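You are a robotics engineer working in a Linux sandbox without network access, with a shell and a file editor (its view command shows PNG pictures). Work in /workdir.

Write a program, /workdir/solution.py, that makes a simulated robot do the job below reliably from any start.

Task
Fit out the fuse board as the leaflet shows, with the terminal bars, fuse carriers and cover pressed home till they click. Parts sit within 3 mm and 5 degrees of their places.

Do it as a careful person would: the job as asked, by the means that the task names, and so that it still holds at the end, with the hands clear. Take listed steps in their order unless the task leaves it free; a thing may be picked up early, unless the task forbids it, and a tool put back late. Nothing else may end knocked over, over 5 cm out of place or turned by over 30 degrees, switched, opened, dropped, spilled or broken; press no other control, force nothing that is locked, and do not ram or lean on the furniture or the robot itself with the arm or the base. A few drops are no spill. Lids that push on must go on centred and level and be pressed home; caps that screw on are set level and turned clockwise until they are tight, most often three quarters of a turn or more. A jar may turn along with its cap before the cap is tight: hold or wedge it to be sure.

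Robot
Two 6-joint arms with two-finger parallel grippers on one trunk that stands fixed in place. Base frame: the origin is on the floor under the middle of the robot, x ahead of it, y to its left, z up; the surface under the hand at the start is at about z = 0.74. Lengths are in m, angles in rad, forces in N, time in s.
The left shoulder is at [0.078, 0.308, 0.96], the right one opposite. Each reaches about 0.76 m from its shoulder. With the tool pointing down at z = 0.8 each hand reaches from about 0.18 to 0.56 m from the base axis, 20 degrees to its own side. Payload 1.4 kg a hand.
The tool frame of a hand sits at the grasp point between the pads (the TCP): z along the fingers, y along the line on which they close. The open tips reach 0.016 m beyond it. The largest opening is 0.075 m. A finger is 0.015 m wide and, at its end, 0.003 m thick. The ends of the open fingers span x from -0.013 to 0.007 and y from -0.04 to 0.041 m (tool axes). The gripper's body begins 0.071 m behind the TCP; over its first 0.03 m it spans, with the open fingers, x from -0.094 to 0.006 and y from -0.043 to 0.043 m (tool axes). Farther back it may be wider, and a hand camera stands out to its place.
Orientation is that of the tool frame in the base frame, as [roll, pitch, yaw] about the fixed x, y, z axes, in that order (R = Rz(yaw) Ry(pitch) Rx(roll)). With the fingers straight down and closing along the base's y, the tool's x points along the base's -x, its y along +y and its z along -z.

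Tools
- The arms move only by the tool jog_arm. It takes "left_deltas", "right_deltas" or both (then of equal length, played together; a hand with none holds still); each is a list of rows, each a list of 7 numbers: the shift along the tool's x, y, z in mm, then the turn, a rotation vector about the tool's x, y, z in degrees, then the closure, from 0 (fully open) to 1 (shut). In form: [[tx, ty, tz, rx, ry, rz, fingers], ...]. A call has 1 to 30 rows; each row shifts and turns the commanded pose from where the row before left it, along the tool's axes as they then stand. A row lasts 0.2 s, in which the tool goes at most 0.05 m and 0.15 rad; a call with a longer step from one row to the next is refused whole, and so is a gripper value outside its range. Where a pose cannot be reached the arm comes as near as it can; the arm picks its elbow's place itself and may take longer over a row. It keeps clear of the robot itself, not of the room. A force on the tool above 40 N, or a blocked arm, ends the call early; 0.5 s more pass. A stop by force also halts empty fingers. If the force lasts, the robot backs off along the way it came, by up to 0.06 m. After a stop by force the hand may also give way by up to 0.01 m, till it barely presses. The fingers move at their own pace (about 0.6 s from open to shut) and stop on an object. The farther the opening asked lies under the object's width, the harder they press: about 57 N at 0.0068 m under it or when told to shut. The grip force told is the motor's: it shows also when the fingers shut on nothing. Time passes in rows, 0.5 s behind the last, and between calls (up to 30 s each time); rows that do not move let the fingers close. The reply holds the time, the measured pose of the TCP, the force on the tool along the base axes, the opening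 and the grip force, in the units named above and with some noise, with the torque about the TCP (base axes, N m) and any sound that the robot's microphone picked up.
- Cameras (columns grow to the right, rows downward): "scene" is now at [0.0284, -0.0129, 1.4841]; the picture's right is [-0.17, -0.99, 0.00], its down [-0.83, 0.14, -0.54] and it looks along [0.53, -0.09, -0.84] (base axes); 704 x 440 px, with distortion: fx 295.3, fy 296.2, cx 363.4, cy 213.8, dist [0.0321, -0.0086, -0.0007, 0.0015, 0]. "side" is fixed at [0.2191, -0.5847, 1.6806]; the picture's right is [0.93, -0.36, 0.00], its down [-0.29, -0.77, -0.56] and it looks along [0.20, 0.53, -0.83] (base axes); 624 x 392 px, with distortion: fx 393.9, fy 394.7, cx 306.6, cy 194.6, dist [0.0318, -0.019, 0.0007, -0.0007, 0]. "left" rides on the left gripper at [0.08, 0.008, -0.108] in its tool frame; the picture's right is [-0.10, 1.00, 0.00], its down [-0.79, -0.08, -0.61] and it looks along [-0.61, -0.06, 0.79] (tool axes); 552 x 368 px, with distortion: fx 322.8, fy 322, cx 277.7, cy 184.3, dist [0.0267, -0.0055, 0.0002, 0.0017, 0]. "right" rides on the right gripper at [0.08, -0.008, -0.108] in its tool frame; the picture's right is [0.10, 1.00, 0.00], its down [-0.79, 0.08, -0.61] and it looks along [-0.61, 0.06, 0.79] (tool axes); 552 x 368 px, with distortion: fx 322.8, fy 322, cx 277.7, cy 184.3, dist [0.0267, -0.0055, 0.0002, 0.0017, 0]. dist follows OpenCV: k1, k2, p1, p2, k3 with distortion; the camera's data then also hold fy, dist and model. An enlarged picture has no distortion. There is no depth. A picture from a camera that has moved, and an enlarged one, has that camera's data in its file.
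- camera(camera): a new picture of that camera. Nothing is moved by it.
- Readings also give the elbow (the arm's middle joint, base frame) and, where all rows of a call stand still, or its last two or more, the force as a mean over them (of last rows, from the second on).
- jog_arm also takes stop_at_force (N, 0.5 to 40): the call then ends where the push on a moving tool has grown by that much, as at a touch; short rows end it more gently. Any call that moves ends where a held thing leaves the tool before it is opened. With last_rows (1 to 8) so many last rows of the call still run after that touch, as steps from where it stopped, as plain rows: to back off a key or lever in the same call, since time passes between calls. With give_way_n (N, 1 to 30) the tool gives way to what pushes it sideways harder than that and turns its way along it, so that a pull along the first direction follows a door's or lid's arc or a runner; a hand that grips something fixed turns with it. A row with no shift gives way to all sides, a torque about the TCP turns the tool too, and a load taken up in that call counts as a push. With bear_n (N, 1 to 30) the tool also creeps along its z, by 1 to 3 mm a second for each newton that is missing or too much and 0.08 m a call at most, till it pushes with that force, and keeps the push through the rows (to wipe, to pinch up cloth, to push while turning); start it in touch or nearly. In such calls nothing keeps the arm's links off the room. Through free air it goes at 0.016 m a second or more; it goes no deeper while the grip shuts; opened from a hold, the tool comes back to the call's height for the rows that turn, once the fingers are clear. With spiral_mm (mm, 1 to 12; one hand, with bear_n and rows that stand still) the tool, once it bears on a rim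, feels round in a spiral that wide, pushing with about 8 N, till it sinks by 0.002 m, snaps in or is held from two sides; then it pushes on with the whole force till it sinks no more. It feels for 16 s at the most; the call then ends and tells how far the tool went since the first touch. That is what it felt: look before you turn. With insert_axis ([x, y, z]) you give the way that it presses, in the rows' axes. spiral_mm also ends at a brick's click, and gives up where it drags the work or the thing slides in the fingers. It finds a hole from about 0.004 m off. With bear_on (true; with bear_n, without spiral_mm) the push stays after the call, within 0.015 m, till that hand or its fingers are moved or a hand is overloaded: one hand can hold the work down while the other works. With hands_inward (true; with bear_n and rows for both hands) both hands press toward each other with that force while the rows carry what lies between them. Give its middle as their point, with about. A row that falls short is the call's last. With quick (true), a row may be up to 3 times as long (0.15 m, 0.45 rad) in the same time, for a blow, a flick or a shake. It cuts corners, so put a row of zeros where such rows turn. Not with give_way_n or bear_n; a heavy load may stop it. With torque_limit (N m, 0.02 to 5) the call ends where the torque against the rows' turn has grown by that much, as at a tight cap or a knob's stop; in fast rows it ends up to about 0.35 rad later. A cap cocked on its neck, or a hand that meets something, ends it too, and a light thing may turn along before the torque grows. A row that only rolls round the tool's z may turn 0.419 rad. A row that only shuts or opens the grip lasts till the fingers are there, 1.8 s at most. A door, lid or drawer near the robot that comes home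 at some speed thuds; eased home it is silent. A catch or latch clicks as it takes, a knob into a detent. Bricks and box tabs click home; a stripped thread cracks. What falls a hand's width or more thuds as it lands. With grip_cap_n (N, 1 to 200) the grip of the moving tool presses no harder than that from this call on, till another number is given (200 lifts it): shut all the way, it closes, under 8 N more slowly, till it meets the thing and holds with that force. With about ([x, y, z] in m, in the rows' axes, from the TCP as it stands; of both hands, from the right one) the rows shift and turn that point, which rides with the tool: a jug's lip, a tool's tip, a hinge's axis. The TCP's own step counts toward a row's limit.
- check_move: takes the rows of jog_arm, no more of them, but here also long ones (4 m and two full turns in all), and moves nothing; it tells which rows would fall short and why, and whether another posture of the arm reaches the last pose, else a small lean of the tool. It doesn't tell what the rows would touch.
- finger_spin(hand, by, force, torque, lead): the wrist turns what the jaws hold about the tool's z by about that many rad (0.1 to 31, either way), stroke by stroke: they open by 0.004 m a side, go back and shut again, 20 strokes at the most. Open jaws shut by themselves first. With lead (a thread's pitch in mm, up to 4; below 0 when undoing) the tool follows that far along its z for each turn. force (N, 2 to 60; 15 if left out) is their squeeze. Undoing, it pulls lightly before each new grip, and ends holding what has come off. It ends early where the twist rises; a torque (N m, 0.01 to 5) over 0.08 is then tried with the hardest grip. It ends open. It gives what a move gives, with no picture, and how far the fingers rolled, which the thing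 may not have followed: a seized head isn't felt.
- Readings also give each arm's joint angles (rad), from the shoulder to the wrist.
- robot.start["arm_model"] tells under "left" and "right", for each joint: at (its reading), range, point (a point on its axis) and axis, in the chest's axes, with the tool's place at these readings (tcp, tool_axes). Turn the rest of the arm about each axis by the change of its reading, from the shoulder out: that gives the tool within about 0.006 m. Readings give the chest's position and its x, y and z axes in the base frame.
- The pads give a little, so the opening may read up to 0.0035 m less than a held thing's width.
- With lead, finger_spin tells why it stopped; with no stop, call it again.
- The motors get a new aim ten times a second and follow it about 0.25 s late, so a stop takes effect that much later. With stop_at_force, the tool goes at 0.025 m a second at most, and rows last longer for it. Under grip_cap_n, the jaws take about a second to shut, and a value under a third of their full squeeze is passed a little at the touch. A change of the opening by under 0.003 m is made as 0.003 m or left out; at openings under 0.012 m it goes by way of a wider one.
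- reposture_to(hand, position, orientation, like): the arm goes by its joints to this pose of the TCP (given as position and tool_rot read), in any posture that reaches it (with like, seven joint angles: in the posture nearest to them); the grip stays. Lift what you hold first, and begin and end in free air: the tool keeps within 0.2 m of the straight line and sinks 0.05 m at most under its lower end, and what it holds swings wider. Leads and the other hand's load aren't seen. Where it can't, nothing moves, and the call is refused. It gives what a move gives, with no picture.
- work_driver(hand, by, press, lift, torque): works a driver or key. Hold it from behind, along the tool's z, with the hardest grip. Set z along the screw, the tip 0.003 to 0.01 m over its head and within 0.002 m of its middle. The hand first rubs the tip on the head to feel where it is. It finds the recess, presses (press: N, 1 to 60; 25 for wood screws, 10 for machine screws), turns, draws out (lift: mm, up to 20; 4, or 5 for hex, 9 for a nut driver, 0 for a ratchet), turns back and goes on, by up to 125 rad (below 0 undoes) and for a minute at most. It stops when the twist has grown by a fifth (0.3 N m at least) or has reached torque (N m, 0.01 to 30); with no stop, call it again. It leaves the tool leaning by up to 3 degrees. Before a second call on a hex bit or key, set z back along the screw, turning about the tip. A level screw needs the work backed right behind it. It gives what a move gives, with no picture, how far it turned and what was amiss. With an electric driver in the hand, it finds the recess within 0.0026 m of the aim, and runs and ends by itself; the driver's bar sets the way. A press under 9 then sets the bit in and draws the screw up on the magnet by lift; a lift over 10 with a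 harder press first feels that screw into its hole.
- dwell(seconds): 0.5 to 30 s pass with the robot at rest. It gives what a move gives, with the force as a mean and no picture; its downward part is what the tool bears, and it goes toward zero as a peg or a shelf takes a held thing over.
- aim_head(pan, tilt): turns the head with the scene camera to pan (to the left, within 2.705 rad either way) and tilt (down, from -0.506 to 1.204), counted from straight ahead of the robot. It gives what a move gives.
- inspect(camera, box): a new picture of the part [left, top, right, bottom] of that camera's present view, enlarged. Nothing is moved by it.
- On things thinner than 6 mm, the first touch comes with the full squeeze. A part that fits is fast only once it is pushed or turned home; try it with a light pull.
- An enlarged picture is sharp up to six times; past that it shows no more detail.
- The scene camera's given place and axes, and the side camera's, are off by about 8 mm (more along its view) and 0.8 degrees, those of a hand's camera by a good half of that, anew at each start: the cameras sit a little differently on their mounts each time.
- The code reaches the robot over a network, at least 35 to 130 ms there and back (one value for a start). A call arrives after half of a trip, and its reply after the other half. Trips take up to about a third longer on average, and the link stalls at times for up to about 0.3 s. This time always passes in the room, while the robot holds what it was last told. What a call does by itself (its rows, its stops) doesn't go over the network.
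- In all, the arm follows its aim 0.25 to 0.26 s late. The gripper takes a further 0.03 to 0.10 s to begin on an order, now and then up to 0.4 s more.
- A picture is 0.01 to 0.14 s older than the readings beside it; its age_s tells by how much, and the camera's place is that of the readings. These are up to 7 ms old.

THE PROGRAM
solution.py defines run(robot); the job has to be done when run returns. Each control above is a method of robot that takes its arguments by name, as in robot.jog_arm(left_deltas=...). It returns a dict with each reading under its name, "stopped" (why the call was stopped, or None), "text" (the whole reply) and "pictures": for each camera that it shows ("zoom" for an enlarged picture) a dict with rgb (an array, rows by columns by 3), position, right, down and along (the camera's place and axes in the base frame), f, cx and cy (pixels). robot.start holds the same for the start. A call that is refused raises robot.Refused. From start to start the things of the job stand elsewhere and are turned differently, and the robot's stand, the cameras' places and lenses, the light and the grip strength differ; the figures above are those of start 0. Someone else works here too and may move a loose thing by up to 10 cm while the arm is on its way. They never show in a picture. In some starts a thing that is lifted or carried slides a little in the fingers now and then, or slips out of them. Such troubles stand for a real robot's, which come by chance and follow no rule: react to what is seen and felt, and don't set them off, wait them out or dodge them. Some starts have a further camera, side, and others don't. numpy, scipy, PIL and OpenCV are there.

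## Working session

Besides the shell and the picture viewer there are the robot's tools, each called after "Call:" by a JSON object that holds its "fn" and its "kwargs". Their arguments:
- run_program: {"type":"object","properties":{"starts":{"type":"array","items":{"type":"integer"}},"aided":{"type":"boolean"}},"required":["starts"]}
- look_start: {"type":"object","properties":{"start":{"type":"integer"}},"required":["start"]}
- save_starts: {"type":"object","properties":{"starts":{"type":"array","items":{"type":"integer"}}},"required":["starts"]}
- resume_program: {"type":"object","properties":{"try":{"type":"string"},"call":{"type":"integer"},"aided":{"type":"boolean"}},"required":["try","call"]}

Start 0 reads:
clock: 0.0
left_position: [0.2867, 0.4276, 0.979]
left_tool_rot: [3.135, 0.007, -3.14]
left_ft_force: [-0.2, -0.4, 0.5]
left_wrist_torque: [0.03, -0.02, -0.02]
left_opening: 0.0751
left_grip_force: 0.1
left_joint angles: [-0.438, 0.094, 0.0, 1.73, 1.309, 1.574, -0.436]
left_elbow: [0.1012, 0.319, 1.223]
right_position: [0.2323, -0.4922, 1.0073]
right_tool_rot: [-3.123, 0.005, 3.14]
right_ft_force: [-0.6, 0.2, -0.5]
right_wrist_torque: [-0.02, -0.01, -0.02]
right_opening: 0.0751
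right_grip_force: 0.1
right_joint angles: [-0.719, 0.056, 0.0, 1.66, 1.41, 1.581, -0.717]
right_elbow: [0.0862, -0.323, 1.2239]
chest position: [0.0, 0.0002, 0.9601]
chest axes: [[1.0, -0.0002, 0.0], [0.0002, 1.0, 0.0], [0.0, 0.0, 1.0]]
head pan, tilt: [-0.171, 0.998]
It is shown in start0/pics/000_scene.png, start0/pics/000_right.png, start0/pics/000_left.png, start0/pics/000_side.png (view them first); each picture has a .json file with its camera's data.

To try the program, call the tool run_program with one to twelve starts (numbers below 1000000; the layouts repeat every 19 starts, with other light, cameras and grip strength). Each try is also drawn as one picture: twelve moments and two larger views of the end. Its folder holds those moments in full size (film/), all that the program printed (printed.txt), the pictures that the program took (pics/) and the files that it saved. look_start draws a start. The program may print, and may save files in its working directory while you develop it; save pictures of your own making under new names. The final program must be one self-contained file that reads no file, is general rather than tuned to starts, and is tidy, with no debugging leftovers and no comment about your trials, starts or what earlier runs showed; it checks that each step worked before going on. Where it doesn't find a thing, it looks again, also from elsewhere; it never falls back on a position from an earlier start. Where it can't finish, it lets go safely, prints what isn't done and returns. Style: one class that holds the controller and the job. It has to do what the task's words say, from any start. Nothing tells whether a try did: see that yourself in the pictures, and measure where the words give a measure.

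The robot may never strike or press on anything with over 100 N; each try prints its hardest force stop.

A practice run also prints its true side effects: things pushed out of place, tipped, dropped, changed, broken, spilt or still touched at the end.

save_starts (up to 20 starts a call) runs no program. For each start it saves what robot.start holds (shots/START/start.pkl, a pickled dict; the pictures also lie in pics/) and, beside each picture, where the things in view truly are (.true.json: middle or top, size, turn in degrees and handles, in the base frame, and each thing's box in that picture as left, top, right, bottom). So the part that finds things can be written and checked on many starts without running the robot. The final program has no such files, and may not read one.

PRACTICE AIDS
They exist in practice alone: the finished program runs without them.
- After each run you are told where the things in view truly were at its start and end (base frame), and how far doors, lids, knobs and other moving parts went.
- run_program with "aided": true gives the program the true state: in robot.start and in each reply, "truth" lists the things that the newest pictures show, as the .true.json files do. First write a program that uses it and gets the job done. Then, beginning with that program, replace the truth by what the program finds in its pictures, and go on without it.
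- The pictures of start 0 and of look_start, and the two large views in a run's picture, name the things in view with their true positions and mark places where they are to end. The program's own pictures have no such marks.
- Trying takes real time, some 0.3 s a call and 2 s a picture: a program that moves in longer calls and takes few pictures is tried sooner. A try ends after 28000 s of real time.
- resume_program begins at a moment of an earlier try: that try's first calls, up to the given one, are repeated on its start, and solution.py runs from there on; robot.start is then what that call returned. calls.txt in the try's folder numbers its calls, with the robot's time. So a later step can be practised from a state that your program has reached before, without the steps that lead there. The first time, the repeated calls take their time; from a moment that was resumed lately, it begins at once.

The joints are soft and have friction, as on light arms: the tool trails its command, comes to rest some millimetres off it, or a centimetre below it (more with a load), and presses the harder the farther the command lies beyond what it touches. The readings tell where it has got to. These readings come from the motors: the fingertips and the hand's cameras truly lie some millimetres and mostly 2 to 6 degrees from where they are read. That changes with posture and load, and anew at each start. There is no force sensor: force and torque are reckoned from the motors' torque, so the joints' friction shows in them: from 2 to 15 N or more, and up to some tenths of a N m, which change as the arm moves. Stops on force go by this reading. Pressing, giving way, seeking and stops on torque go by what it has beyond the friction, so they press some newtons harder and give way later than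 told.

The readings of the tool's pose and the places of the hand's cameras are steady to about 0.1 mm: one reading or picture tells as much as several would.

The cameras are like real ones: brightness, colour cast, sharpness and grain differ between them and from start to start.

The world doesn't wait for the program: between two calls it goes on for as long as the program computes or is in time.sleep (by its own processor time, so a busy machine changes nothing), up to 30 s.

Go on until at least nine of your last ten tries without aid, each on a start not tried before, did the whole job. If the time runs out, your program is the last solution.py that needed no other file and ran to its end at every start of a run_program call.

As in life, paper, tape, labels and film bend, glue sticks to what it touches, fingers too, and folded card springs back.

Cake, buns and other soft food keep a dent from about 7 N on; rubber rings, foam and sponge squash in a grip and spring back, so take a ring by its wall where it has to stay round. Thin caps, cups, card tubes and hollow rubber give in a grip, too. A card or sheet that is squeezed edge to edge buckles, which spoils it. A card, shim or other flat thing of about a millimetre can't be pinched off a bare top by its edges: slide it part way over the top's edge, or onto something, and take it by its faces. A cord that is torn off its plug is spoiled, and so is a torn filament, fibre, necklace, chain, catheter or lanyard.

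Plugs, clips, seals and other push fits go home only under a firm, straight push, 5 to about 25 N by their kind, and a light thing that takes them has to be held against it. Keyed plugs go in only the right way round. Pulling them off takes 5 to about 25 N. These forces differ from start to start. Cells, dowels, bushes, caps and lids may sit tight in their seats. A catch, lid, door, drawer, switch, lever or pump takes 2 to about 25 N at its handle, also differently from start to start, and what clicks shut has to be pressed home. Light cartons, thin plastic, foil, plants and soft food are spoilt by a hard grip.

```bash
cd /workdir; ls -laR . | head -50; nproc; python3 -c "import cv2, numpy, scipy; print(cv2.__version__, numpy.__version__, scipy.__version__)"
```

```text
.:
total 16
drwxr-xr-x  4 agent agent 4096 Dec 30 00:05 .
drwxr-xr-x 22 root  root  4096 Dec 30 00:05 ..
drwxr-xr-x  2 agent agent 4096 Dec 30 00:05 pics
drwxr-xr-x  3 agent agent 4096 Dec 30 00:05 start0

./pics:
total 8
drwxr-xr-x 2 agent agent 4096 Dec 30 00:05 .
drwxr-xr-x 4 agent agent 4096 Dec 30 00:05 ..

./start0:
total 12
drwxr-xr-x 3 agent agent 4096 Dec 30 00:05 .
drwxr-xr-x 4 agent agent 4096 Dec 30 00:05 ..
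drwxr-xr-x 2 agent agent 4096 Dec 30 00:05 pics

./start0/pics:
total 1348
drwxr-xr-x 2 agent agent   4096 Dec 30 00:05 .
drwxr-xr-x 3 agent agent   4096 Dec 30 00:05 ..
-rw-r--r-- 1 agent agent    274 Jan  1  1970 000_left.json
-rw-r--r-- 1 agent agent 293134 Jan  1  1970 000_left.png
-rw-r--r-- 1 agent agent    277 Jan  1  1970 000_right.json
-rw-r--r-- 1 agent agent 233760 Jan  1  1970 000_right.png
-rw-r--r-- 1 agent agent    278 Jan  1  1970 000_scene.json
-rw-r--r-- 1 agent agent 462478 Jan  1  1970 000_scene.png
-rw-r--r-- 1 agent agent    276 Jan  1  1970 000_side.json
-rw-r--r-- 1 agent agent 357835 Jan  1  1970 000_side.png
2
4.12.0 2.3.5 1.16.1
```

View /workdir/start0/pics/000_scene.png

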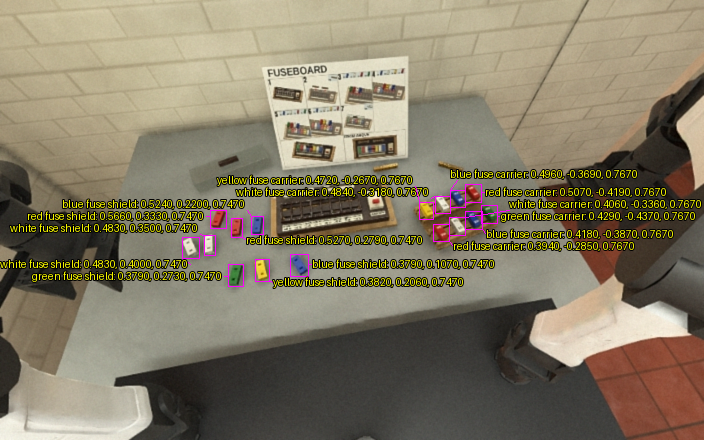

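View /workdir/start0/pics/000_side.png

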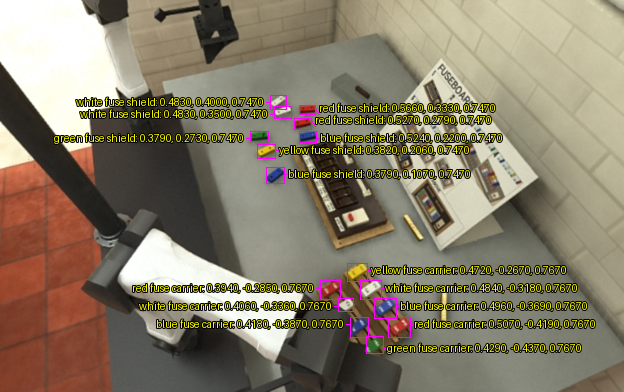

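View /workdir/start0/pics/000_left.png

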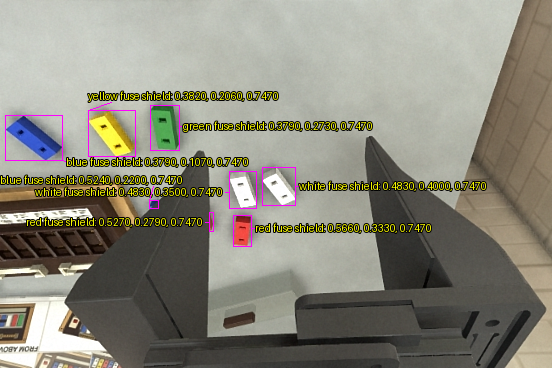

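View /workdir/start0/pics/000_right.png

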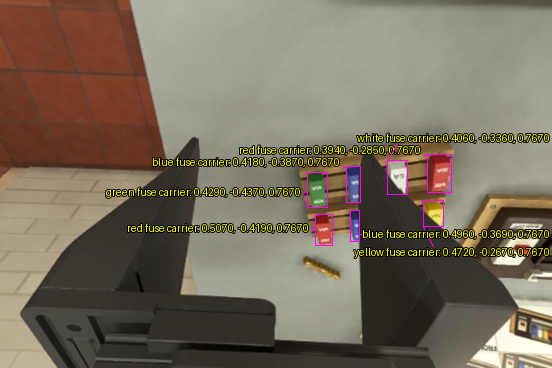

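Call:
{"fn": "save_starts", "kwargs": {"starts": [0,1,2,3,4,5,6,7,8,9,10,11,12,13,14,15,16,17,18]}}

```text
shots/0: start.pkl, pics/000_scene.true.json, pics/000_right.true.json, pics/000_left.true.json, pics/000_side.true.json
shots/1: start.pkl, pics/000_scene.true.json, pics/000_right.true.json, pics/000_left.true.json, pics/000_side.true.json
shots/2: start.pkl, pics/000_scene.true.json, pics/000_right.true.json, pics/000_left.true.json, pics/000_side.true.json
shots/3: start.pkl, pics/000_scene.true.json, pics/000_right.true.json, pics/000_left.true.json, pics/000_side.true.json
shots/4: start.pkl, pics/000_scene.true.json, pics/000_right.true.json, pics/000_left.true.json, pics/000_side.true.json
shots/5: start.pkl, pics/000_scene.true.json, pics/000_right.true.json, pics/000_left.true.json, pics/000_side.true.json
shots/6: start.pkl, pics/000_scene.true.json, pics/000_right.true.json, pics/000_left.true.json, pics/000_side.true.json
shots/7: start.pkl, pics/000_scene.true.json, pics/000_right.true.json, pics/000_left.true.json, pics/000_side.true.json
shots/8: start.pkl, pics/000_scene.true.json, pics/000_right.true.json, pics/000_left.true.json, pics/000_side.true.json
shots/9: start.pkl, pics/000_scene.true.json, pics/000_right.true.json, pics/000_left.true.json, pics/000_side.true.json
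shots/10: start.pkl, pics/000_scene.true.json, pics/000_right.true.json, pics/000_left.true.json, pics/000_side.true.json
shots/11: start.pkl, pics/000_scene.true.json, pics/000_right.true.json, pics/000_left.true.json, pics/000_side.true.json
shots/12: start.pkl, pics/000_scene.true.json, pics/000_right.true.json, pics/000_left.true.json, pics/000_side.true.json
shots/13: start.pkl, pics/000_scene.true.json, pics/000_right.true.json, pics/000_left.true.json, pics/000_side.true.json
shots/14: start.pkl, pics/000_scene.true.json, pics/000_right.true.json, pics/000_left.true.json, pics/000_side.true.json
shots/15: start.pkl, pics/000_scene.true.json, pics/000_right.true.json, pics/000_left.true.json, pics/000_side.true.json
shots/16: start.pkl, pics/000_scene.true.json, pics/000_right.true.json, pics/000_left.true.json, pics/000_side.true.json
shots/17: start.pkl, pics/000_scene.true.json, pics/000_right.true.json, pics/000_left.true.json, pics/000_side.true.json
shots/18: start.pkl, pics/000_scene.true.json, pics/000_right.true.json, pics/000_left.true.json, pics/000_side.true.json
```

```bash
cd /workdir; cat start0/pics/*.json; ls -R shots | head -40
```

```text
{"position": [0.207, 0.4336, 1.0859], "right": [0.094, 0.9955, 0.0085], "down": [0.7828, -0.0792, 0.6172], "along": [0.615, -0.0514, -0.7868], "f": 322.8, "cx": 277.7, "cy": 184.3, "fy": 322.0, "dist": [0.0267, -0.0055, 0.0002, 0.0017, 0], "model": "radial", "age_s": 0.119}{"position": [0.1513, -0.4965, 1.1153], "right": [-0.0966, 0.9952, -0.0182], "down": [0.784, 0.0875, 0.6146], "along": [0.6132, 0.0451, -0.7887], "f": 322.8, "cx": 277.7, "cy": 184.3, "fy": 322.0, "dist": [0.0267, -0.0055, 0.0002, 0.0017, 0], "model": "radial", "age_s": 0.106}{"position": [0.0284, -0.0129, 1.4841], "right": [-0.1709, -0.9853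, 0.0], "down": [-0.828, 0.1436, -0.5421], "along": [0.5341, -0.0927, -0.8403], "f": 295.3, "cx": 363.4, "cy": 213.8, "fy": 296.2, "dist": [0.0321, -0.0086, -0.0007, 0.0015, 0], "model": "radial", "age_s": 0.125}{"position": [0.2191, -0.5847, 1.6806], "right": [0.9342, -0.3569, 0.0], "down": [-0.295, -0.7722, -0.5628], "along": [0.2008, 0.5257, -0.8266], "f": 393.9, "cx": 306.6, "cy": 194.6, "fy": 394.7, "dist": [0.0318, -0.019, 0.0007, -0.0007, 0], "model": "radial", "age_s": 0.111}shots:
0
1
10
11
12
13
14
15
16
17
18
2
3
4
5
6
7
8
9

shots/0:
pics
start.pkl

shots/0/pics:
000_left.json
000_left.png
000_left.true.json
000_right.json
000_right.png
000_right.true.json
000_scene.json
000_scene.png
000_scene.true.json
000_side.json
000_side.png
000_side.true.json

shots/1:
```

```bash
cd /workdir; python3 -c "
import json
d=json.load(open('shots/0/pics/000_scene.true.json'))
print(type(d))
for x in (d if isinstance(d,list) else d.items()): print(x)
import pickle
s=pickle.load(open('shots/0/start.pkl','rb'))
for k,v in s.items():
    if k=='pictures':
        for c,p in v.items(): print(c,{a:(b if a!='rgb' else b.shape) for a,b in p.items()})
    else: print(k,':',v)
"
```

```text
<class 'dict'>
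('time_s', 0.0)
('things', [{'name': 'green fuse shield', 'centre': [0.379, 0.273, 0.747], 'size': [0.022, 0.052, 0.014], 'yaw': -100.0, 'tilt': 0, 'foot_top_z': [0.74, 0.754], 'box': [228, 264, 243, 286]}, {'name': 'red fuse shield', 'centre': [0.566, 0.333, 0.747], 'size': [0.022, 0.052, 0.014], 'yaw': -104.0, 'tilt': 0, 'foot_top_z': [0.74, 0.754], 'box': [210, 210, 226, 228]}, {'name': 'white fuse shield', 'centre': [0.483, 0.4, 0.747], 'size': [0.022, 0.052, 0.014], 'yaw': -65.0, 'tilt': 0, 'foot_top_z': [0.74, 0.754], 'box': [182, 237, 199, 258]}, {'name': 'blue fuse shield', 'centre': [0.379, 0.107, 0.747], 'size': [0.022, 0.052, 0.014], 'yaw': -64.0, 'tilt': 0, 'foot_top_z': [0.74, 0.754], 'box': [290, 254, 308, 276]}, {'name': 'red fuse shield', 'centre': [0.527, 0.279, 0.747], 'size': [0.022, 0.052, 0.014], 'yaw': -93.0, 'tilt': 0, 'foot_top_z': [0.74, 0.754], 'box': [231, 218, 242, 237]}, {'name': 'yellow fuse shield', 'centre': [0.382, 0.206, 0.747], 'size': [0.022, 0.052, 0.014], 'yaw': -78.0, 'tilt': 0, 'foot_top_z': [0.74, 0.754], 'box': [255, 259, 269, 281]}, {'name': 'white fuse shield', 'centre': [0.483, 0.35, 0.747], 'size': [0.022, 0.052, 0.014], 'yaw': -84.0, 'tilt': 0, 'foot_top_z': [0.74, 0.754], 'box': [204, 235, 215, 255]}, {'name': 'blue fuse shield', 'centre': [0.524, 0.22, 0.747], 'size': [0.022, 0.052, 0.014], 'yaw': -96.0, 'tilt': 0, 'foot_top_z': [0.74, 0.754], 'box': [251, 216, 263, 234]}, {'name': 'green fuse carrier', 'centre': [0.429, -0.437, 0.767], 'size': [0.02, 0.046, 0.038], 'yaw': -77.0, 'tilt': 0, 'foot_top_z': [0.748, 0.786], 'box': [481, 205, 497, 223]}, {'name': 'red fuse carrier', 'centre': [0.394, -0.285, 0.767], 'size': [0.02, 0.046, 0.038], 'yaw': -77.0, 'tilt': 0, 'foot_top_z': [0.748, 0.786], 'box': [433, 224, 449, 241]},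 {'name': 'white fuse carrier', 'centre': [0.484, -0.318, 0.767], 'size': [0.02, 0.046, 0.038], 'yaw': -77.0, 'tilt': 0, 'foot_top_z': [0.748, 0.786], 'box': [435, 196, 450, 213]}, {'name': 'blue fuse carrier', 'centre': [0.418, -0.387, 0.767], 'size': [0.02, 0.046, 0.038], 'yaw': -77.0, 'tilt': 0, 'foot_top_z': [0.748, 0.786], 'box': [465, 211, 482, 229]}, {'name': 'red fuse carrier', 'centre': [0.507, -0.419, 0.767], 'size': [0.02, 0.046, 0.038], 'yaw': -77.0, 'tilt': 0, 'foot_top_z': [0.748, 0.786], 'box': [465, 184, 481, 202]}, {'name': 'yellow fuse carrier', 'centre': [0.472, -0.267, 0.767], 'size': [0.02, 0.046, 0.038], 'yaw': -77.0, 'tilt': 0, 'foot_top_z': [0.748, 0.786], 'box': [419, 202, 433, 219]}, {'name': 'white fuse carrier', 'centre': [0.406, -0.336, 0.767], 'size': [0.02, 0.046, 0.038], 'yaw': -77.0, 'tilt': 0, 'foot_top_z': [0.748, 0.786], 'box': [449, 217, 465, 235]}, {'name': 'blue fuse carrier', 'centre': [0.496, -0.369, 0.767], 'size': [0.02, 0.046, 0.038], 'yaw': -77.0, 'tilt': 0, 'foot_top_z': [0.748, 0.786], 'box': [450, 190, 465, 207]}])
stopped : None
text : clock: 0.0
left_position: [0.2867, 0.4276, 0.979]
left_tool_rot: [3.135, 0.007, -3.14]
left_ft_force: [-0.2, -0.4, 0.5]
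left_wrist_torque: [0.03, -0.02, -0.02]
left_opening: 0.0751
left_grip_force: 0.1
left_joint angles: [-0.438, 0.094, 0.0, 1.73, 1.309, 1.574, -0.436]
left_elbow: [0.1012, 0.319, 1.223]
right_position: [0.2323, -0.4922, 1.0073]
right_tool_rot: [-3.123, 0.005, 3.14]
right_ft_force: [-0.6, 0.2, -0.5]
right_wrist_torque: [-0.02, -0.01, -0.02]
right_opening: 0.0751
right_grip_force: 0.1
right_joint angles: [-0.719, 0.056, 0.0, 1.66, 1.41, 1.581, -0.717]
right_elbow: [0.0862, -0.323, 1.2239]
chest position: [0.0, 0.0002, 0.9601]
chest axes: [[1.0, -0.0002, 0.0], [0.0002, 1.0, 0.0], [0.0, 0.0, 1.0]]
head pan, tilt: [-0.171, 0.998]
clock : 0.0
left_position : [0.2867, 0.4276, 0.979]
left_tool_rot : [3.135, 0.007, -3.14]
left_ft_force : [-0.2, -0.4, 0.5]
left_wrist_torque : [0.03, -0.02, -0.02]
left_opening : 0.0751
left_grip_force : 0.1
left_joint angles : [-0.438, 0.094, 0.0, 1.73, 1.309, 1.574, -0.436]
left_elbow : [0.1012, 0.319, 1.223]
right_position : [0.2323, -0.4922, 1.0073]
right_tool_rot : [-3.123, 0.005, 3.14]
right_ft_force : [-0.6, 0.2, -0.5]
right_wrist_torque : [-0.02, -0.01, -0.02]
right_opening : 0.0751
right_grip_force : 0.1
right_joint angles : [-0.719, 0.056, 0.0, 1.66, 1.41, 1.581, -0.717]
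right_elbow : [0.0862, -0.323, 1.2239]
chest position : [0.0, 0.0002, 0.9601]
chest axes : [[1.0, -0.0002, 0.0], [0.0002, 1.0, 0.0], [0.0, 0.0, 1.0]]
head pan, tilt : [-0.171, 0.998]
scene {'position': array([ 0.0284, -0.0129,  1.4841]), 'right': array([-0.1709, -0.9853,  0.    ]), 'down': array([-0.828 ,  0.1436, -0.5421]), 'along': array([ 0.5341, -0.0927, -0.8403]), 'f': 295.3, 'cx': 363.4, 'cy': 213.8, 'fy': 296.2, 'dist': array([ 0.0321, -0.0086, -0.0007,  0.0015,  0.    ]), 'model': 'radial', 'age_s': 0.125, 'rgb': (440, 704, 3)}
right {'position': array([ 0.1513, -0.4965,  1.1153]), 'right': array([-0.0966,  0.9952, -0.0182]), 'down': array([0.784 , 0.0875, 0.6146]), 'along': array([ 0.6132,  0.0451, -0.7887]), 'f': 322.8, 'cx': 277.7, 'cy': 184.3, 'fy': 322.0, 'dist': array([ 0.0267, -0.0055,  0.0002,  0.0017,  0.    ]), 'model': 'radial', 'age_s': 0.106, 'rgb': (368, 552, 3)}
left {'position': array([0.207 , 0.4336, 1.0859]), 'right': array([0.094 , 0.9955, 0.0085]), 'down': array([ 0.7828, -0.0792,  0.6172]), 'along': array([ 0.615 , -0.0514, -0.7868]), 'f': 322.8, 'cx': 277.7, 'cy': 184.3, 'fy': 322.0, 'dist': array([ 0.0267, -0.0055,  0.0002,  0.0017,  0.    ]), 'model': 'radial', 'age_s': 0.119, 'rgb': (368, 552, 3)}
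side {'position': array([ 0.2191, -0.5847,  1.6806]), 'right': array([ 0.9342, -0.3569,  0.    ]), 'down': array([-0.295 , -0.7722, -0.5628]), 'along': array([ 0.2008,  0.5257, -0.8266]), 'f': 393.9, 'cx': 306.6, 'cy': 194.6, 'fy': 394.7, 'dist': array([ 0.0318, -0.019 ,  0.0007, -0.0007,  0.    ]), 'model': 'radial', 'age_s': 0.111, 'rgb': (392, 624, 3)}
arm_model : {'left': {'at': [-0.43843, 0.09407, 0.0, 1.73032, 1.3083, 1.57464, -0.43633], 'range': [[-2.58309, 3.01942], [-1.53589, 2.05949], [0.0, 0.0], [0.03491, 3.05433], [-1.53589, 1.53589], [0.03491, 3.10669], [-2.05949, 2.05949]], 'point': [[0.06, 0.3, -0.0409], [0.0781, 0.3085, 0.0], [0.0781, 0.3085, 0.0], [0.1006, 0.319, 0.2628], [0.3289, 0.4261, 0.2594], [0.3653, 0.4431, 0.1858], [0.3298, 0.4266, 0.1501]], 'axis': [[0.0, 0.0, -1.0], [-0.4245, 0.9054, 0.0], [0.0, 0.0, 0.0], [-0.4245, 0.9054, 0.0], [-0.4245, 0.9054, 0.0], [0.9054, 0.4245, 0.0089], [-0.0064, -0.0072, 1.0]], 'slides': [False, False, False, False, False, False, False], 'tcp': [0.2866, 0.4275, 0.0189], 'tool_axes': [[-1.0, -0.0021, -0.0064], [-0.0022, 1.0, 0.0072], [0.0064, 0.0072, -1.0]]}, 'right': {'at': [-0.71977, 0.05515, 0.0, 1.66016, 1.41075, 1.58179, -0.71803], 'range': [[-2.58309, 3.01942], [-1.53589, 2.05949], [0.0, 0.0], [0.03491, 3.05433], [-1.53589, 1.53589], [0.03491, 3.10669], [-2.05949, 2.05949]], 'point': [[0.06, -0.3, -0.0409], [0.0751, -0.3132, 0.0], [0.0751, -0.3132, 0.0], [0.086, -0.3228, 0.2636], [0.2748, -0.4883, 0.2877], [0.3054, -0.5151, 0.2143], [0.2758, -0.4897, 0.1784]], 'axis': [[0.0, 0.0, 1.0], [0.6592, 0.752, 0.0], [0.0, 0.0, 0.0], [0.6592, 0.752, 0.0], [0.6592, 0.752, 0.0], [-0.7519, 0.6591, -0.0156], [0.0045, -0.0185, -0.9998]], 'slides': [False, False, False, False, False, False, False], 'tcp': [0.2324, -0.492, 0.0472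], 'tool_axes': [[-1.0, 0.0018, -0.0045], [0.0018, 0.9998, -0.0185], [0.0045, -0.0185, -0.9998]]}}
```

View /workdir/shots/0/pics/000_scene.png

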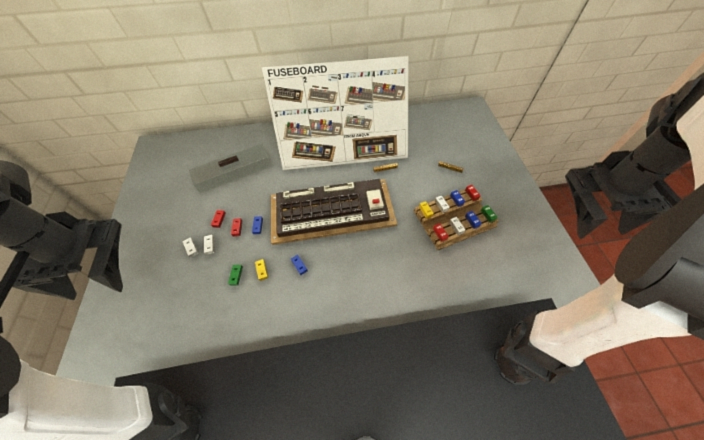

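```bash
cd /workdir; mkdir -p tmp; python3 -c "
import cv2, numpy as np
ims=[cv2.imread(f'shots/{i}/pics/000_scene.png') for i in range(19)]
print([i.shape for i in ims])
def tile(ims,c):
    h=max(i.shape[0] for i in ims); w=max(i.shape[1] for i in ims)
    r=(len(ims)+c-1)//c
    o=np.zeros((h*r,w*c,3),np.uint8)
    for k,i in enumerate(ims): o[k//c*h:k//c*h+i.shape[0],k%c*w:k%c*w+i.shape[1]]=i
    return o
for k,i in enumerate(ims): cv2.putText(i,str(k),(10,30),0,1,(0,0,255),2)
cv2.imwrite('tmp/a.png',tile(ims[1:10],3)); cv2.imwrite('tmp/b.png',tile(ims[10:19],3))
"
cat > solution.py <<'EOF'
def run(robot):
    r = robot.inspect(camera="scene", box=[255,50,420,175])
    print({k:v for k,v in r["pictures"]["zoom"].items() if k!="rgb"}, r["pictures"]["zoom"]["rgb"].shape)
    print(r["text"])
    robot.inspect(camera="scene", box=[260,55,345,115])
    robot.inspect(camera="scene", box=[330,55,415,115])
    robot.inspect(camera="scene", box=[270,105,355,170])
    robot.inspect(camera="scene", box=[330,105,415,170])
    robot.inspect(camera="scene", box=[265,160,405,250])
    robot.inspect(camera="scene", box=[400,150,520,255])
    robot.inspect(camera="scene", box=[170,130,320,295])
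    robot.inspect(camera="side", box=[280,130,420,260])
    print(robot.start.get("truth"))
    print(dir(robot))
EOF
```

```text
[(440, 704, 3), (440, 704, 3), (440, 704, 3), (440, 704, 3), (440, 704, 3), (440, 704, 3), (440, 704, 3), (440, 704, 3), (440, 704, 3), (440, 704, 3), (440, 704, 3), (440, 704, 3), (440, 704, 3), (440, 704, 3), (440, 704, 3), (440, 704, 3), (440, 704, 3), (440, 704, 3), (440, 704, 3)]
```

View /workdir/tmp/a.png

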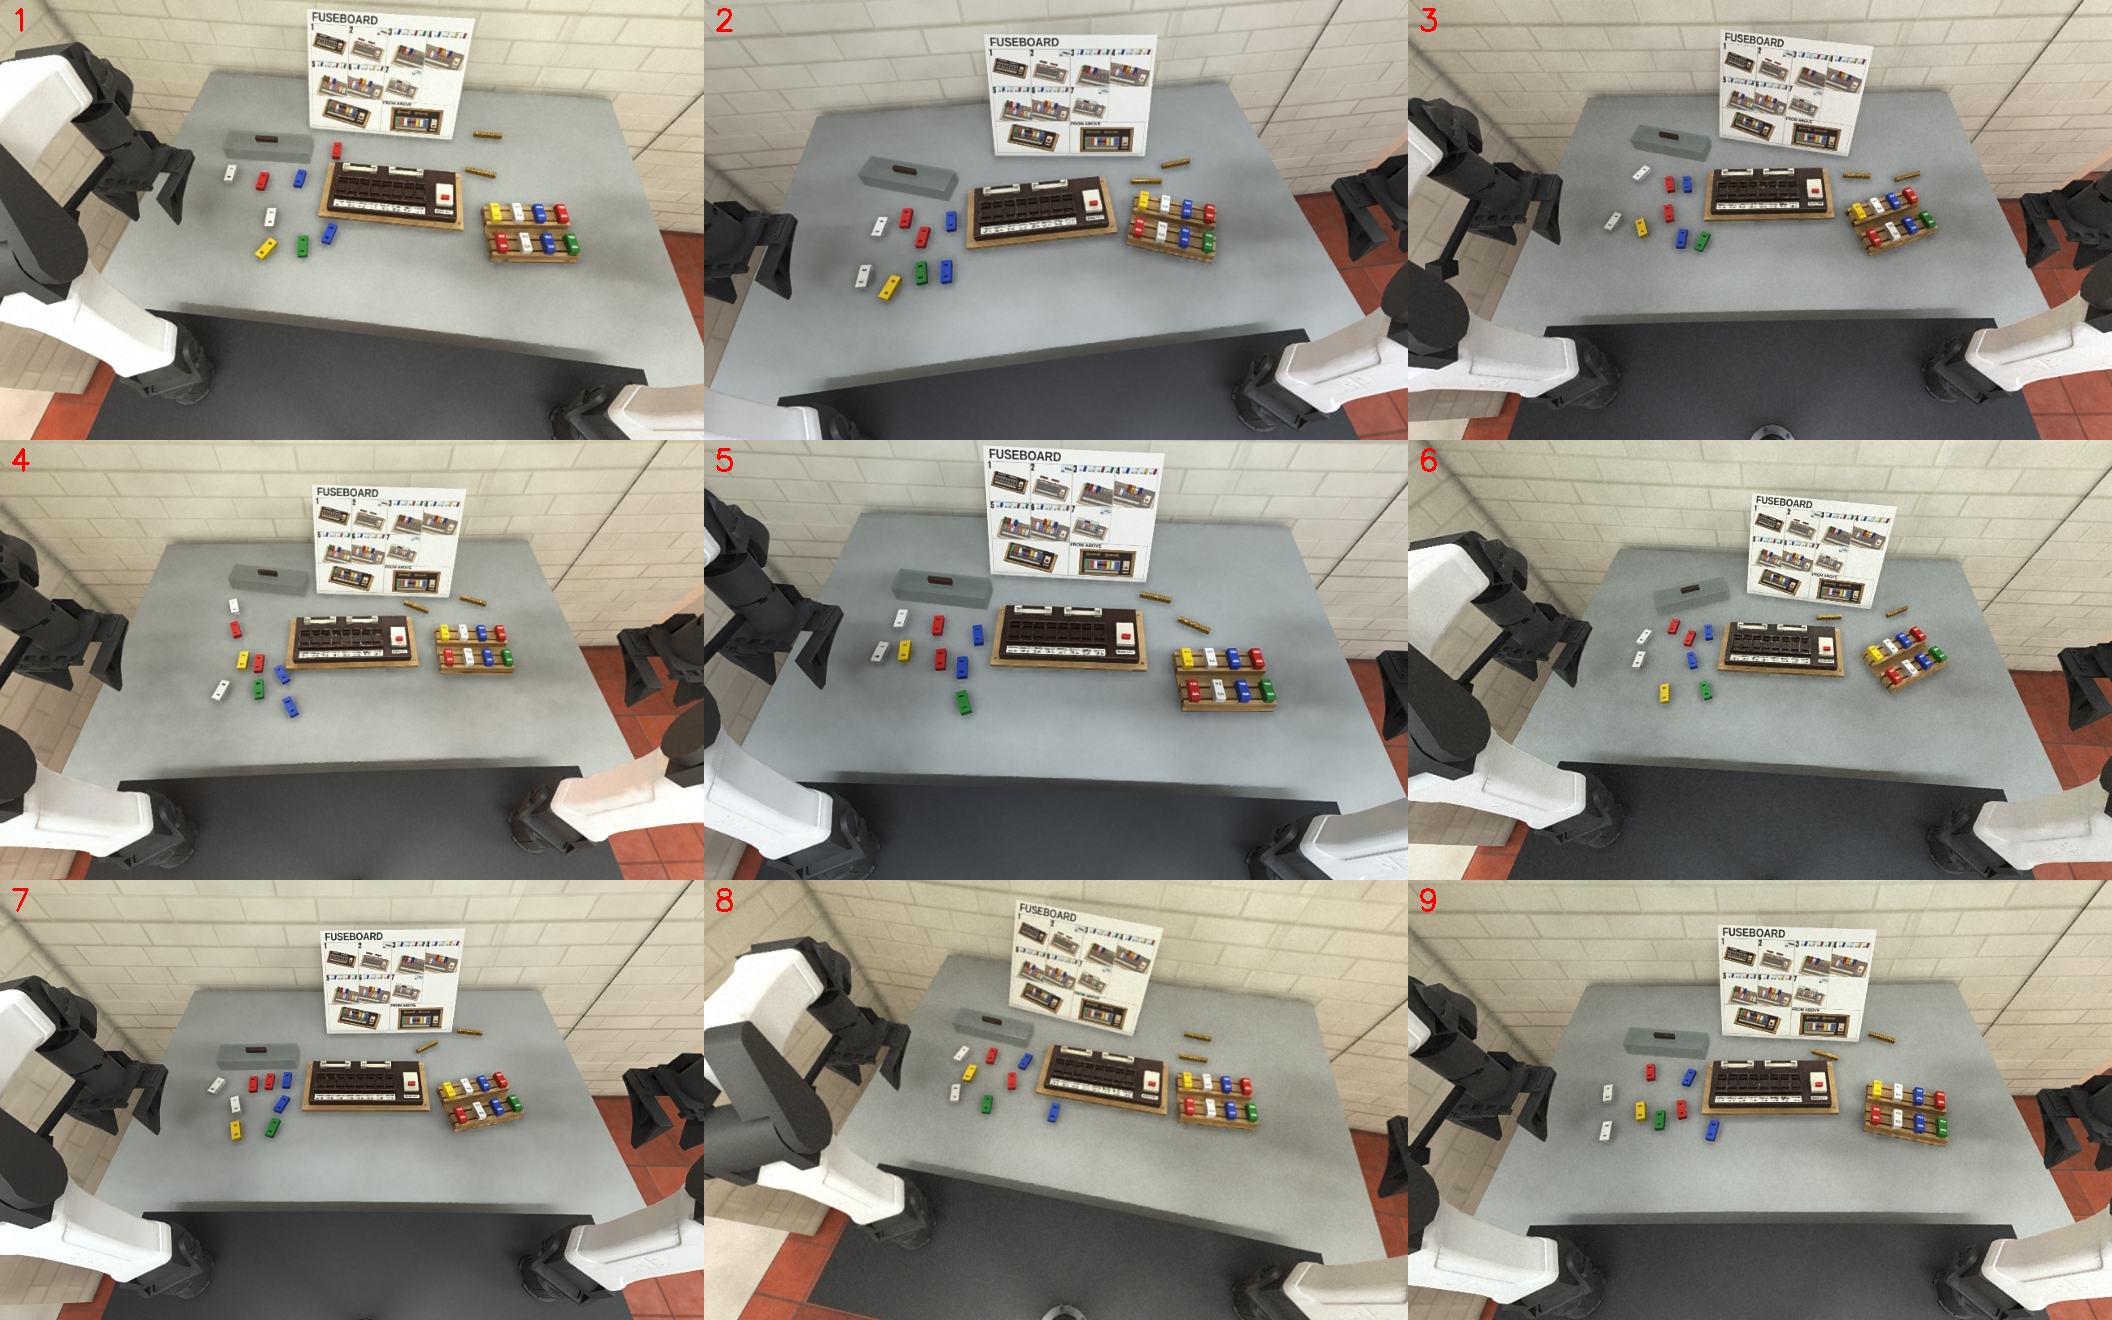

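View /workdir/tmp/b.png

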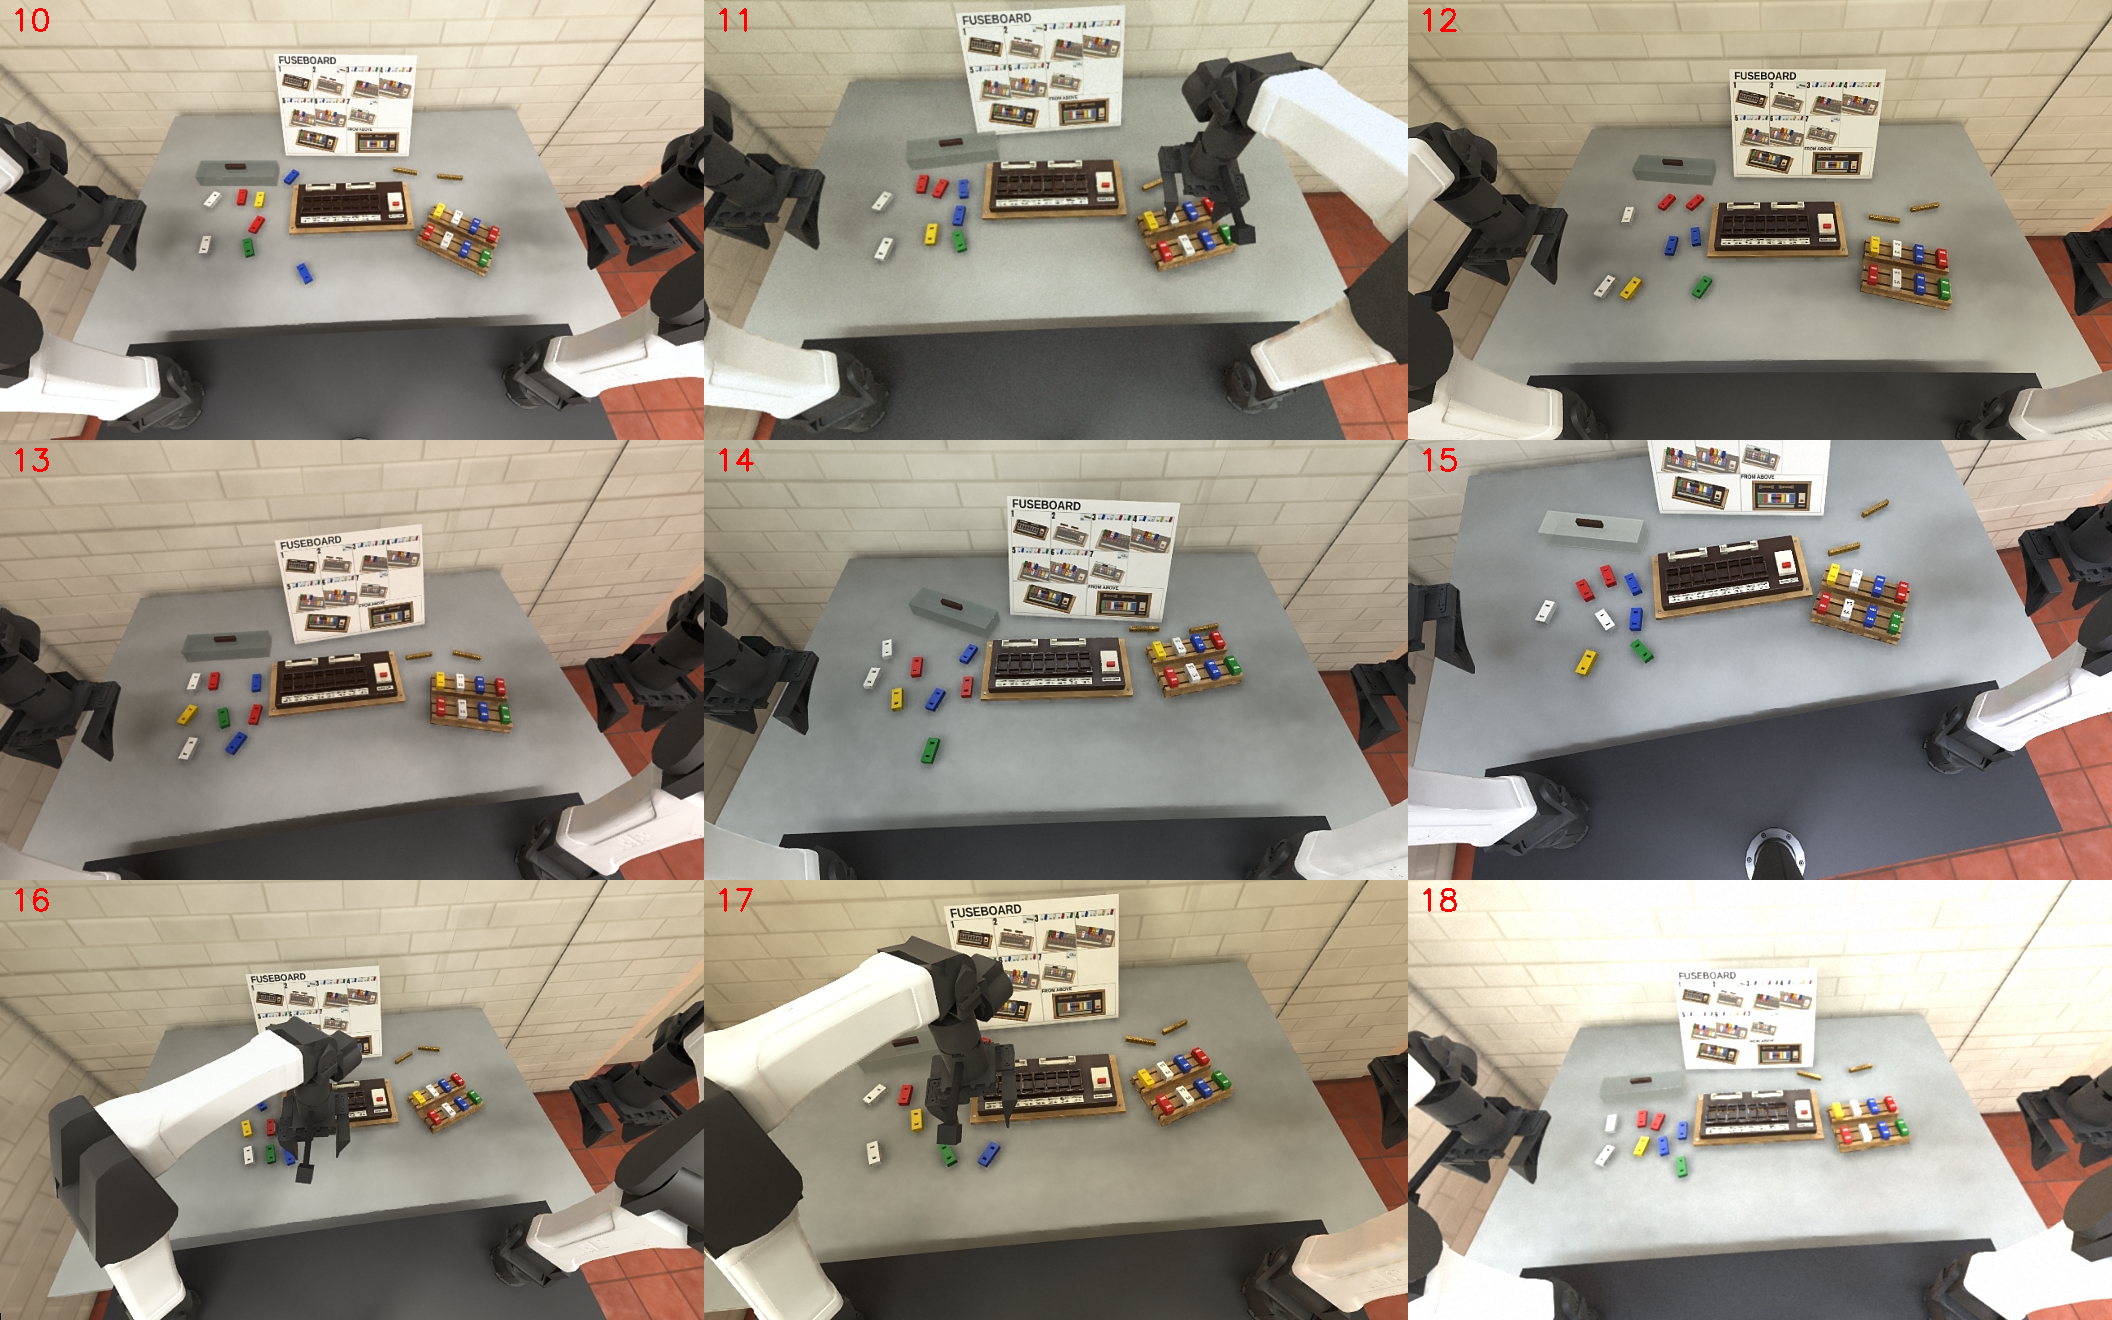

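Call:
{"fn": "run_program", "kwargs": {"starts": [0], "aided": true}}

```text
start 0: the program ran to its end; ended at 1 s after 9 calls; force stops 0; side effects: none; picture: runs/002_start0/film.png
truly, at the start (base frame, m): green fuse shield middle [0.379, 0.273, 0.747], turned -100.0 degrees; red fuse shield middle [0.566, 0.333, 0.747], turned -104.0 degrees; white fuse shield middle [0.483, 0.4, 0.747], turned -65.0 degrees; blue fuse shield middle [0.379, 0.107, 0.747], turned -64.0 degrees; red fuse shield middle [0.527, 0.279, 0.747], turned -93.0 degrees; yellow fuse shield middle [0.382, 0.206, 0.747], turned -78.0 degrees; white fuse shield middle [0.483, 0.35, 0.747], turned -84.0 degrees; blue fuse shield middle [0.524, 0.22, 0.747], turned -96.0 degrees; green fuse carrier middle [0.429, -0.437, 0.767], turned -77.0 degrees; red fuse carrier middle [0.394, -0.285, 0.767], turned -77.0 degrees; white fuse carrier middle [0.484, -0.318, 0.767], turned -77.0 degrees; blue fuse carrier middle [0.418, -0.387, 0.767], turned -77.0 degrees; red fuse carrier middle [0.507, -0.419, 0.767], turned -77.0 degrees; yellow fuse carrier middle [0.472, -0.267, 0.767], turned -77.0 degrees; white fuse carrier middle [0.406, -0.336, 0.767], turned -77.0 degrees; blue fuse carrier middle [0.496, -0.369, 0.767], turned -77.0 degrees
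truly, at the end (base frame, m): green fuse shield middle [0.379, 0.273, 0.747], turned -100.0 degrees; red fuse shield middle [0.566, 0.333, 0.747], turned -104.0 degrees; white fuse shield middle [0.483, 0.4, 0.747], turned -65.0 degrees; blue fuse shield middle [0.379, 0.107, 0.747], turned -64.0 degrees; red fuse shield middle [0.527, 0.279, 0.747], turned -93.0 degrees; yellow fuse shield middle [0.382, 0.206, 0.747], turned -78.0 degrees; white fuse shield middle [0.483, 0.35, 0.747], turned -84.0 degrees; blue fuse shield middle [0.524, 0.22, 0.747], turned -96.0 degrees; green fuse carrier middle [0.429, -0.437, 0.767], turned -77.0 degrees; red fuse carrier middle [0.394, -0.285, 0.767], turned -77.0 degrees; white fuse carrier middle [0.484, -0.318, 0.767], turned -77.0 degrees; blue fuse carrier middle [0.418, -0.387, 0.767], turned -77.0 degrees; red fuse carrier middle [0.507, -0.419, 0.767], turned -77.0 degrees; yellow fuse carrier middle [0.472, -0.267, 0.767], turned -77.0 degrees; white fuse carrier middle [0.406, -0.336, 0.767], turned -77.0 degrees; blue fuse carrier middle [0.496, -0.369, 0.767], turned -77.0 degrees
 0.4, 0.747], 'size': [0.022, 0.052, 0.014], 'yaw': -65.0, 'tilt': 0, 'foot_top_z': [0.74, 0.754]}, {'name': 'blue fuse shield', 'centre': [0.379, 0.107, 0.747], 'size': [0.022, 0.052, 0.014], 'yaw': -64.0, 'tilt': 0, 'foot_top_z': [0.74, 0.754]}, {'name': 'red fuse shield', 'centre': [0.527, 0.279, 0.747], 'size': [0.022, 0.052, 0.014], 'yaw': -93.0, 'tilt': 0, 'foot_top_z': [0.74, 0.754]}, {'name': 'yellow fuse shield', 'centre': [0.382, 0.206, 0.747], 'size': [0.022, 0.052, 0.014], 'yaw': -78.0, 'tilt': 0, 'foot_top_z': [0.74, 0.754]}, {'name': 'white fuse shield', 'centre': [0.483, 0.35, 0.747], 'size': [0.022, 0.052, 0.014], 'yaw':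 -84.0, 'tilt': 0, 'foot_top_z': [0.74, 0.754]}, {'name': 'blue fuse shield', 'centre': [0.524, 0.22, 0.747], 'size': [0.022, 0.052, 0.014], 'yaw': -96.0, 'tilt': 0, 'foot_top_z': [0.74, 0.754]}, {'name': 'green fuse carrier', 'centre': [0.429, -0.437, 0.767], 'size': [0.02, 0.046, 0.038], 'yaw': -77.0, 'tilt': 0, 'foot_top_z': [0.748, 0.786]}, {'name': 'red fuse carrier', 'centre': [0.394, -0.285, 0.767], 'size': [0.02, 0.046, 0.038], 'yaw': -77.0, 'tilt': 0, 'foot_top_z': [0.748, 0.786]}, {'name': 'white fuse carrier', 'centre': [0.484, -0.318, 0.767], 'size': [0.02, 0.046, 0.038], 'yaw': -77.0, 'tilt': 0, 'foot_top_z': [0.748, 0.786]}, {'name': 'blue fuse carrier', 'centre': [0.418, -0.387, 0.767], 'size': [0.02, 0.046, 0.038], 'yaw': -77.0, 'tilt': 0, 'foot_top_z': [0.748, 0.786]}, {'name': 'red fuse carrier', 'centre': [0.507, -0.419, 0.767], 'size': [0.02, 0.046, 0.038], 'yaw': -77.0, 'tilt': 0, 'foot_top_z': [0.748, 0.786]}, {'name': 'yellow fuse carrier', 'centre': [0.472, -0.267, 0.767], 'size': [0.02, 0.046, 0.038], 'yaw': -77.0, 'tilt': 0, 'foot_top_z': [0.748, 0.786]}, {'name': 'white fuse carrier', 'centre': [0.406, -0.336, 0.767], 'size': [0.02, 0.046, 0.038], 'yaw': -77.0, 'tilt': 0, 'foot_top_z': [0.748, 0.786]}, {'name': 'blue fuse carrier', 'centre': [0.496, -0.369, 0.767], 'size': [0.02, 0.046, 0.038], 'yaw': -77.0, 'tilt': 0, 'foot_top_z': [0.748, 0.786]}]
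['Refused', '__class__', '__delattr__', '__dict__', '__dir__', '__doc__', '__eq__', '__firstlineno__', '__format__', '__ge__', '__getattr__', '__getattribute__', '__getstate__', '__gt__', '__hash__', '__init__', '__init_subclass__', '__le__', '__lt__', '__module__', '__ne__', '__new__', '__reduce__', '__reduce_ex__', '__repr__', '__setattr__', '__sizeof__', '__static_attributes__', '__str__', '__subclasshook__', '__weakref__', '_answer', '_n', 'start']
```

```bash
cd /workdir; ls runs/002_start0 runs/002_start0/*/; head -c 1500 runs/002_start0/printed.txt; cat runs/002_start0/calls.txt
```

```text
runs/002_start0:
calls.txt
film
film.png
pics
printed.txt
solution.py

runs/002_start0/film/:
00_0s.png
01_0s.png
02_0s.png
03_0s.png
04_0s.png
05_0s.png
06_1s.png
07_1s.png
08_1s.png
09_1s.png
10_1s.png
11_1s.png

runs/002_start0/pics/:
000_left.json
000_left.png
000_right.json
000_right.png
000_scene.json
000_scene.png
000_side.json
000_side.png
001_zoom.json
001_zoom.png
002_zoom.json
002_zoom.png
003_zoom.json
003_zoom.png
004_zoom.json
004_zoom.png
005_zoom.json
005_zoom.png
006_zoom.json
006_zoom.png
007_zoom.json
007_zoom.png
008_zoom.json
008_zoom.png
009_zoom.json
009_zoom.png
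{'position': array([ 0.0284, -0.0129,  1.4841]), 'right': array([-0.1707, -0.9853,  0.    ]), 'down': array([-0.828 ,  0.1435, -0.5421]), 'along': array([ 0.5341, -0.0926, -0.8403]), 'f': 1058.6, 'cx': 444.5, 'cy': 579.6, 'age_s': 0.118} (442, 704, 3)
3.58 times; it has an f, cx and cy of its own
[{'name': 'green fuse shield', 'centre': [0.379, 0.273, 0.747], 'size': [0.022, 0.052, 0.014], 'yaw': -100.0, 'tilt': 0, 'foot_top_z': [0.74, 0.754]}, {'name': 'red fuse shield', 'centre': [0.566, 0.333, 0.747], 'size': [0.022, 0.052, 0.014], 'yaw': -104.0, 'tilt': 0, 'foot_top_z': [0.74, 0.754]}, {'name': 'white fuse shield', 'centre': [0.483, 0.4, 0.747], 'size': [0.022, 0.052, 0.014], 'yaw': -65.0, 'tilt': 0, 'foot_top_z': [0.74, 0.754]}, {'name': 'blue fuse shield', 'centre': [0.379, 0.107, 0.747], 'size': [0.022, 0.052, 0.014], 'yaw': -64.0, 'tilt': 0, 'foot_top_z': [0.74, 0.754]}, {'name': 'red fuse shield', 'centre': [0.527, 0.279, 0.747], 'size': [0.022, 0.052, 0.014], 'yaw': -93.0, 'tilt': 0, 'foot_top_z': [0.74, 0.754]}, {'name': 'yellow fuse shield', 'centre': [0.382, 0.206, 0.747], 'size': [0.022, 0.052, 0.014], 'yaw': -78.0, 'tilt': 0, 'foot_top_z': [0.74, 0.754]}, {'name': 'white fuse shield', 'centre': [0.483, 0.35, 0.747], 'size': [0.022, 0.052, 0.014], 'yaw': -84.0, 'tilt': 0, 'foot_top_z': [0.74, 0.754]}, {'name': 'blue fuse shield', 'centre': [0.524, 0.22, 0.747], 'size': [0.022, 0.052, 0.014], 'yaw': -96.0, 'tilt': 0, 'foot_top_z': [0.74, 0.754]}, {'name': 'green 1 0.1 s inspect
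2 0.1 s inspect
3 0.2 s inspect
4 0.2 s inspect
5 0.3 s inspect
6 0.4 s inspect
7 0.4 s inspect
8 0.5 s inspect
9 0.6 s inspect
```

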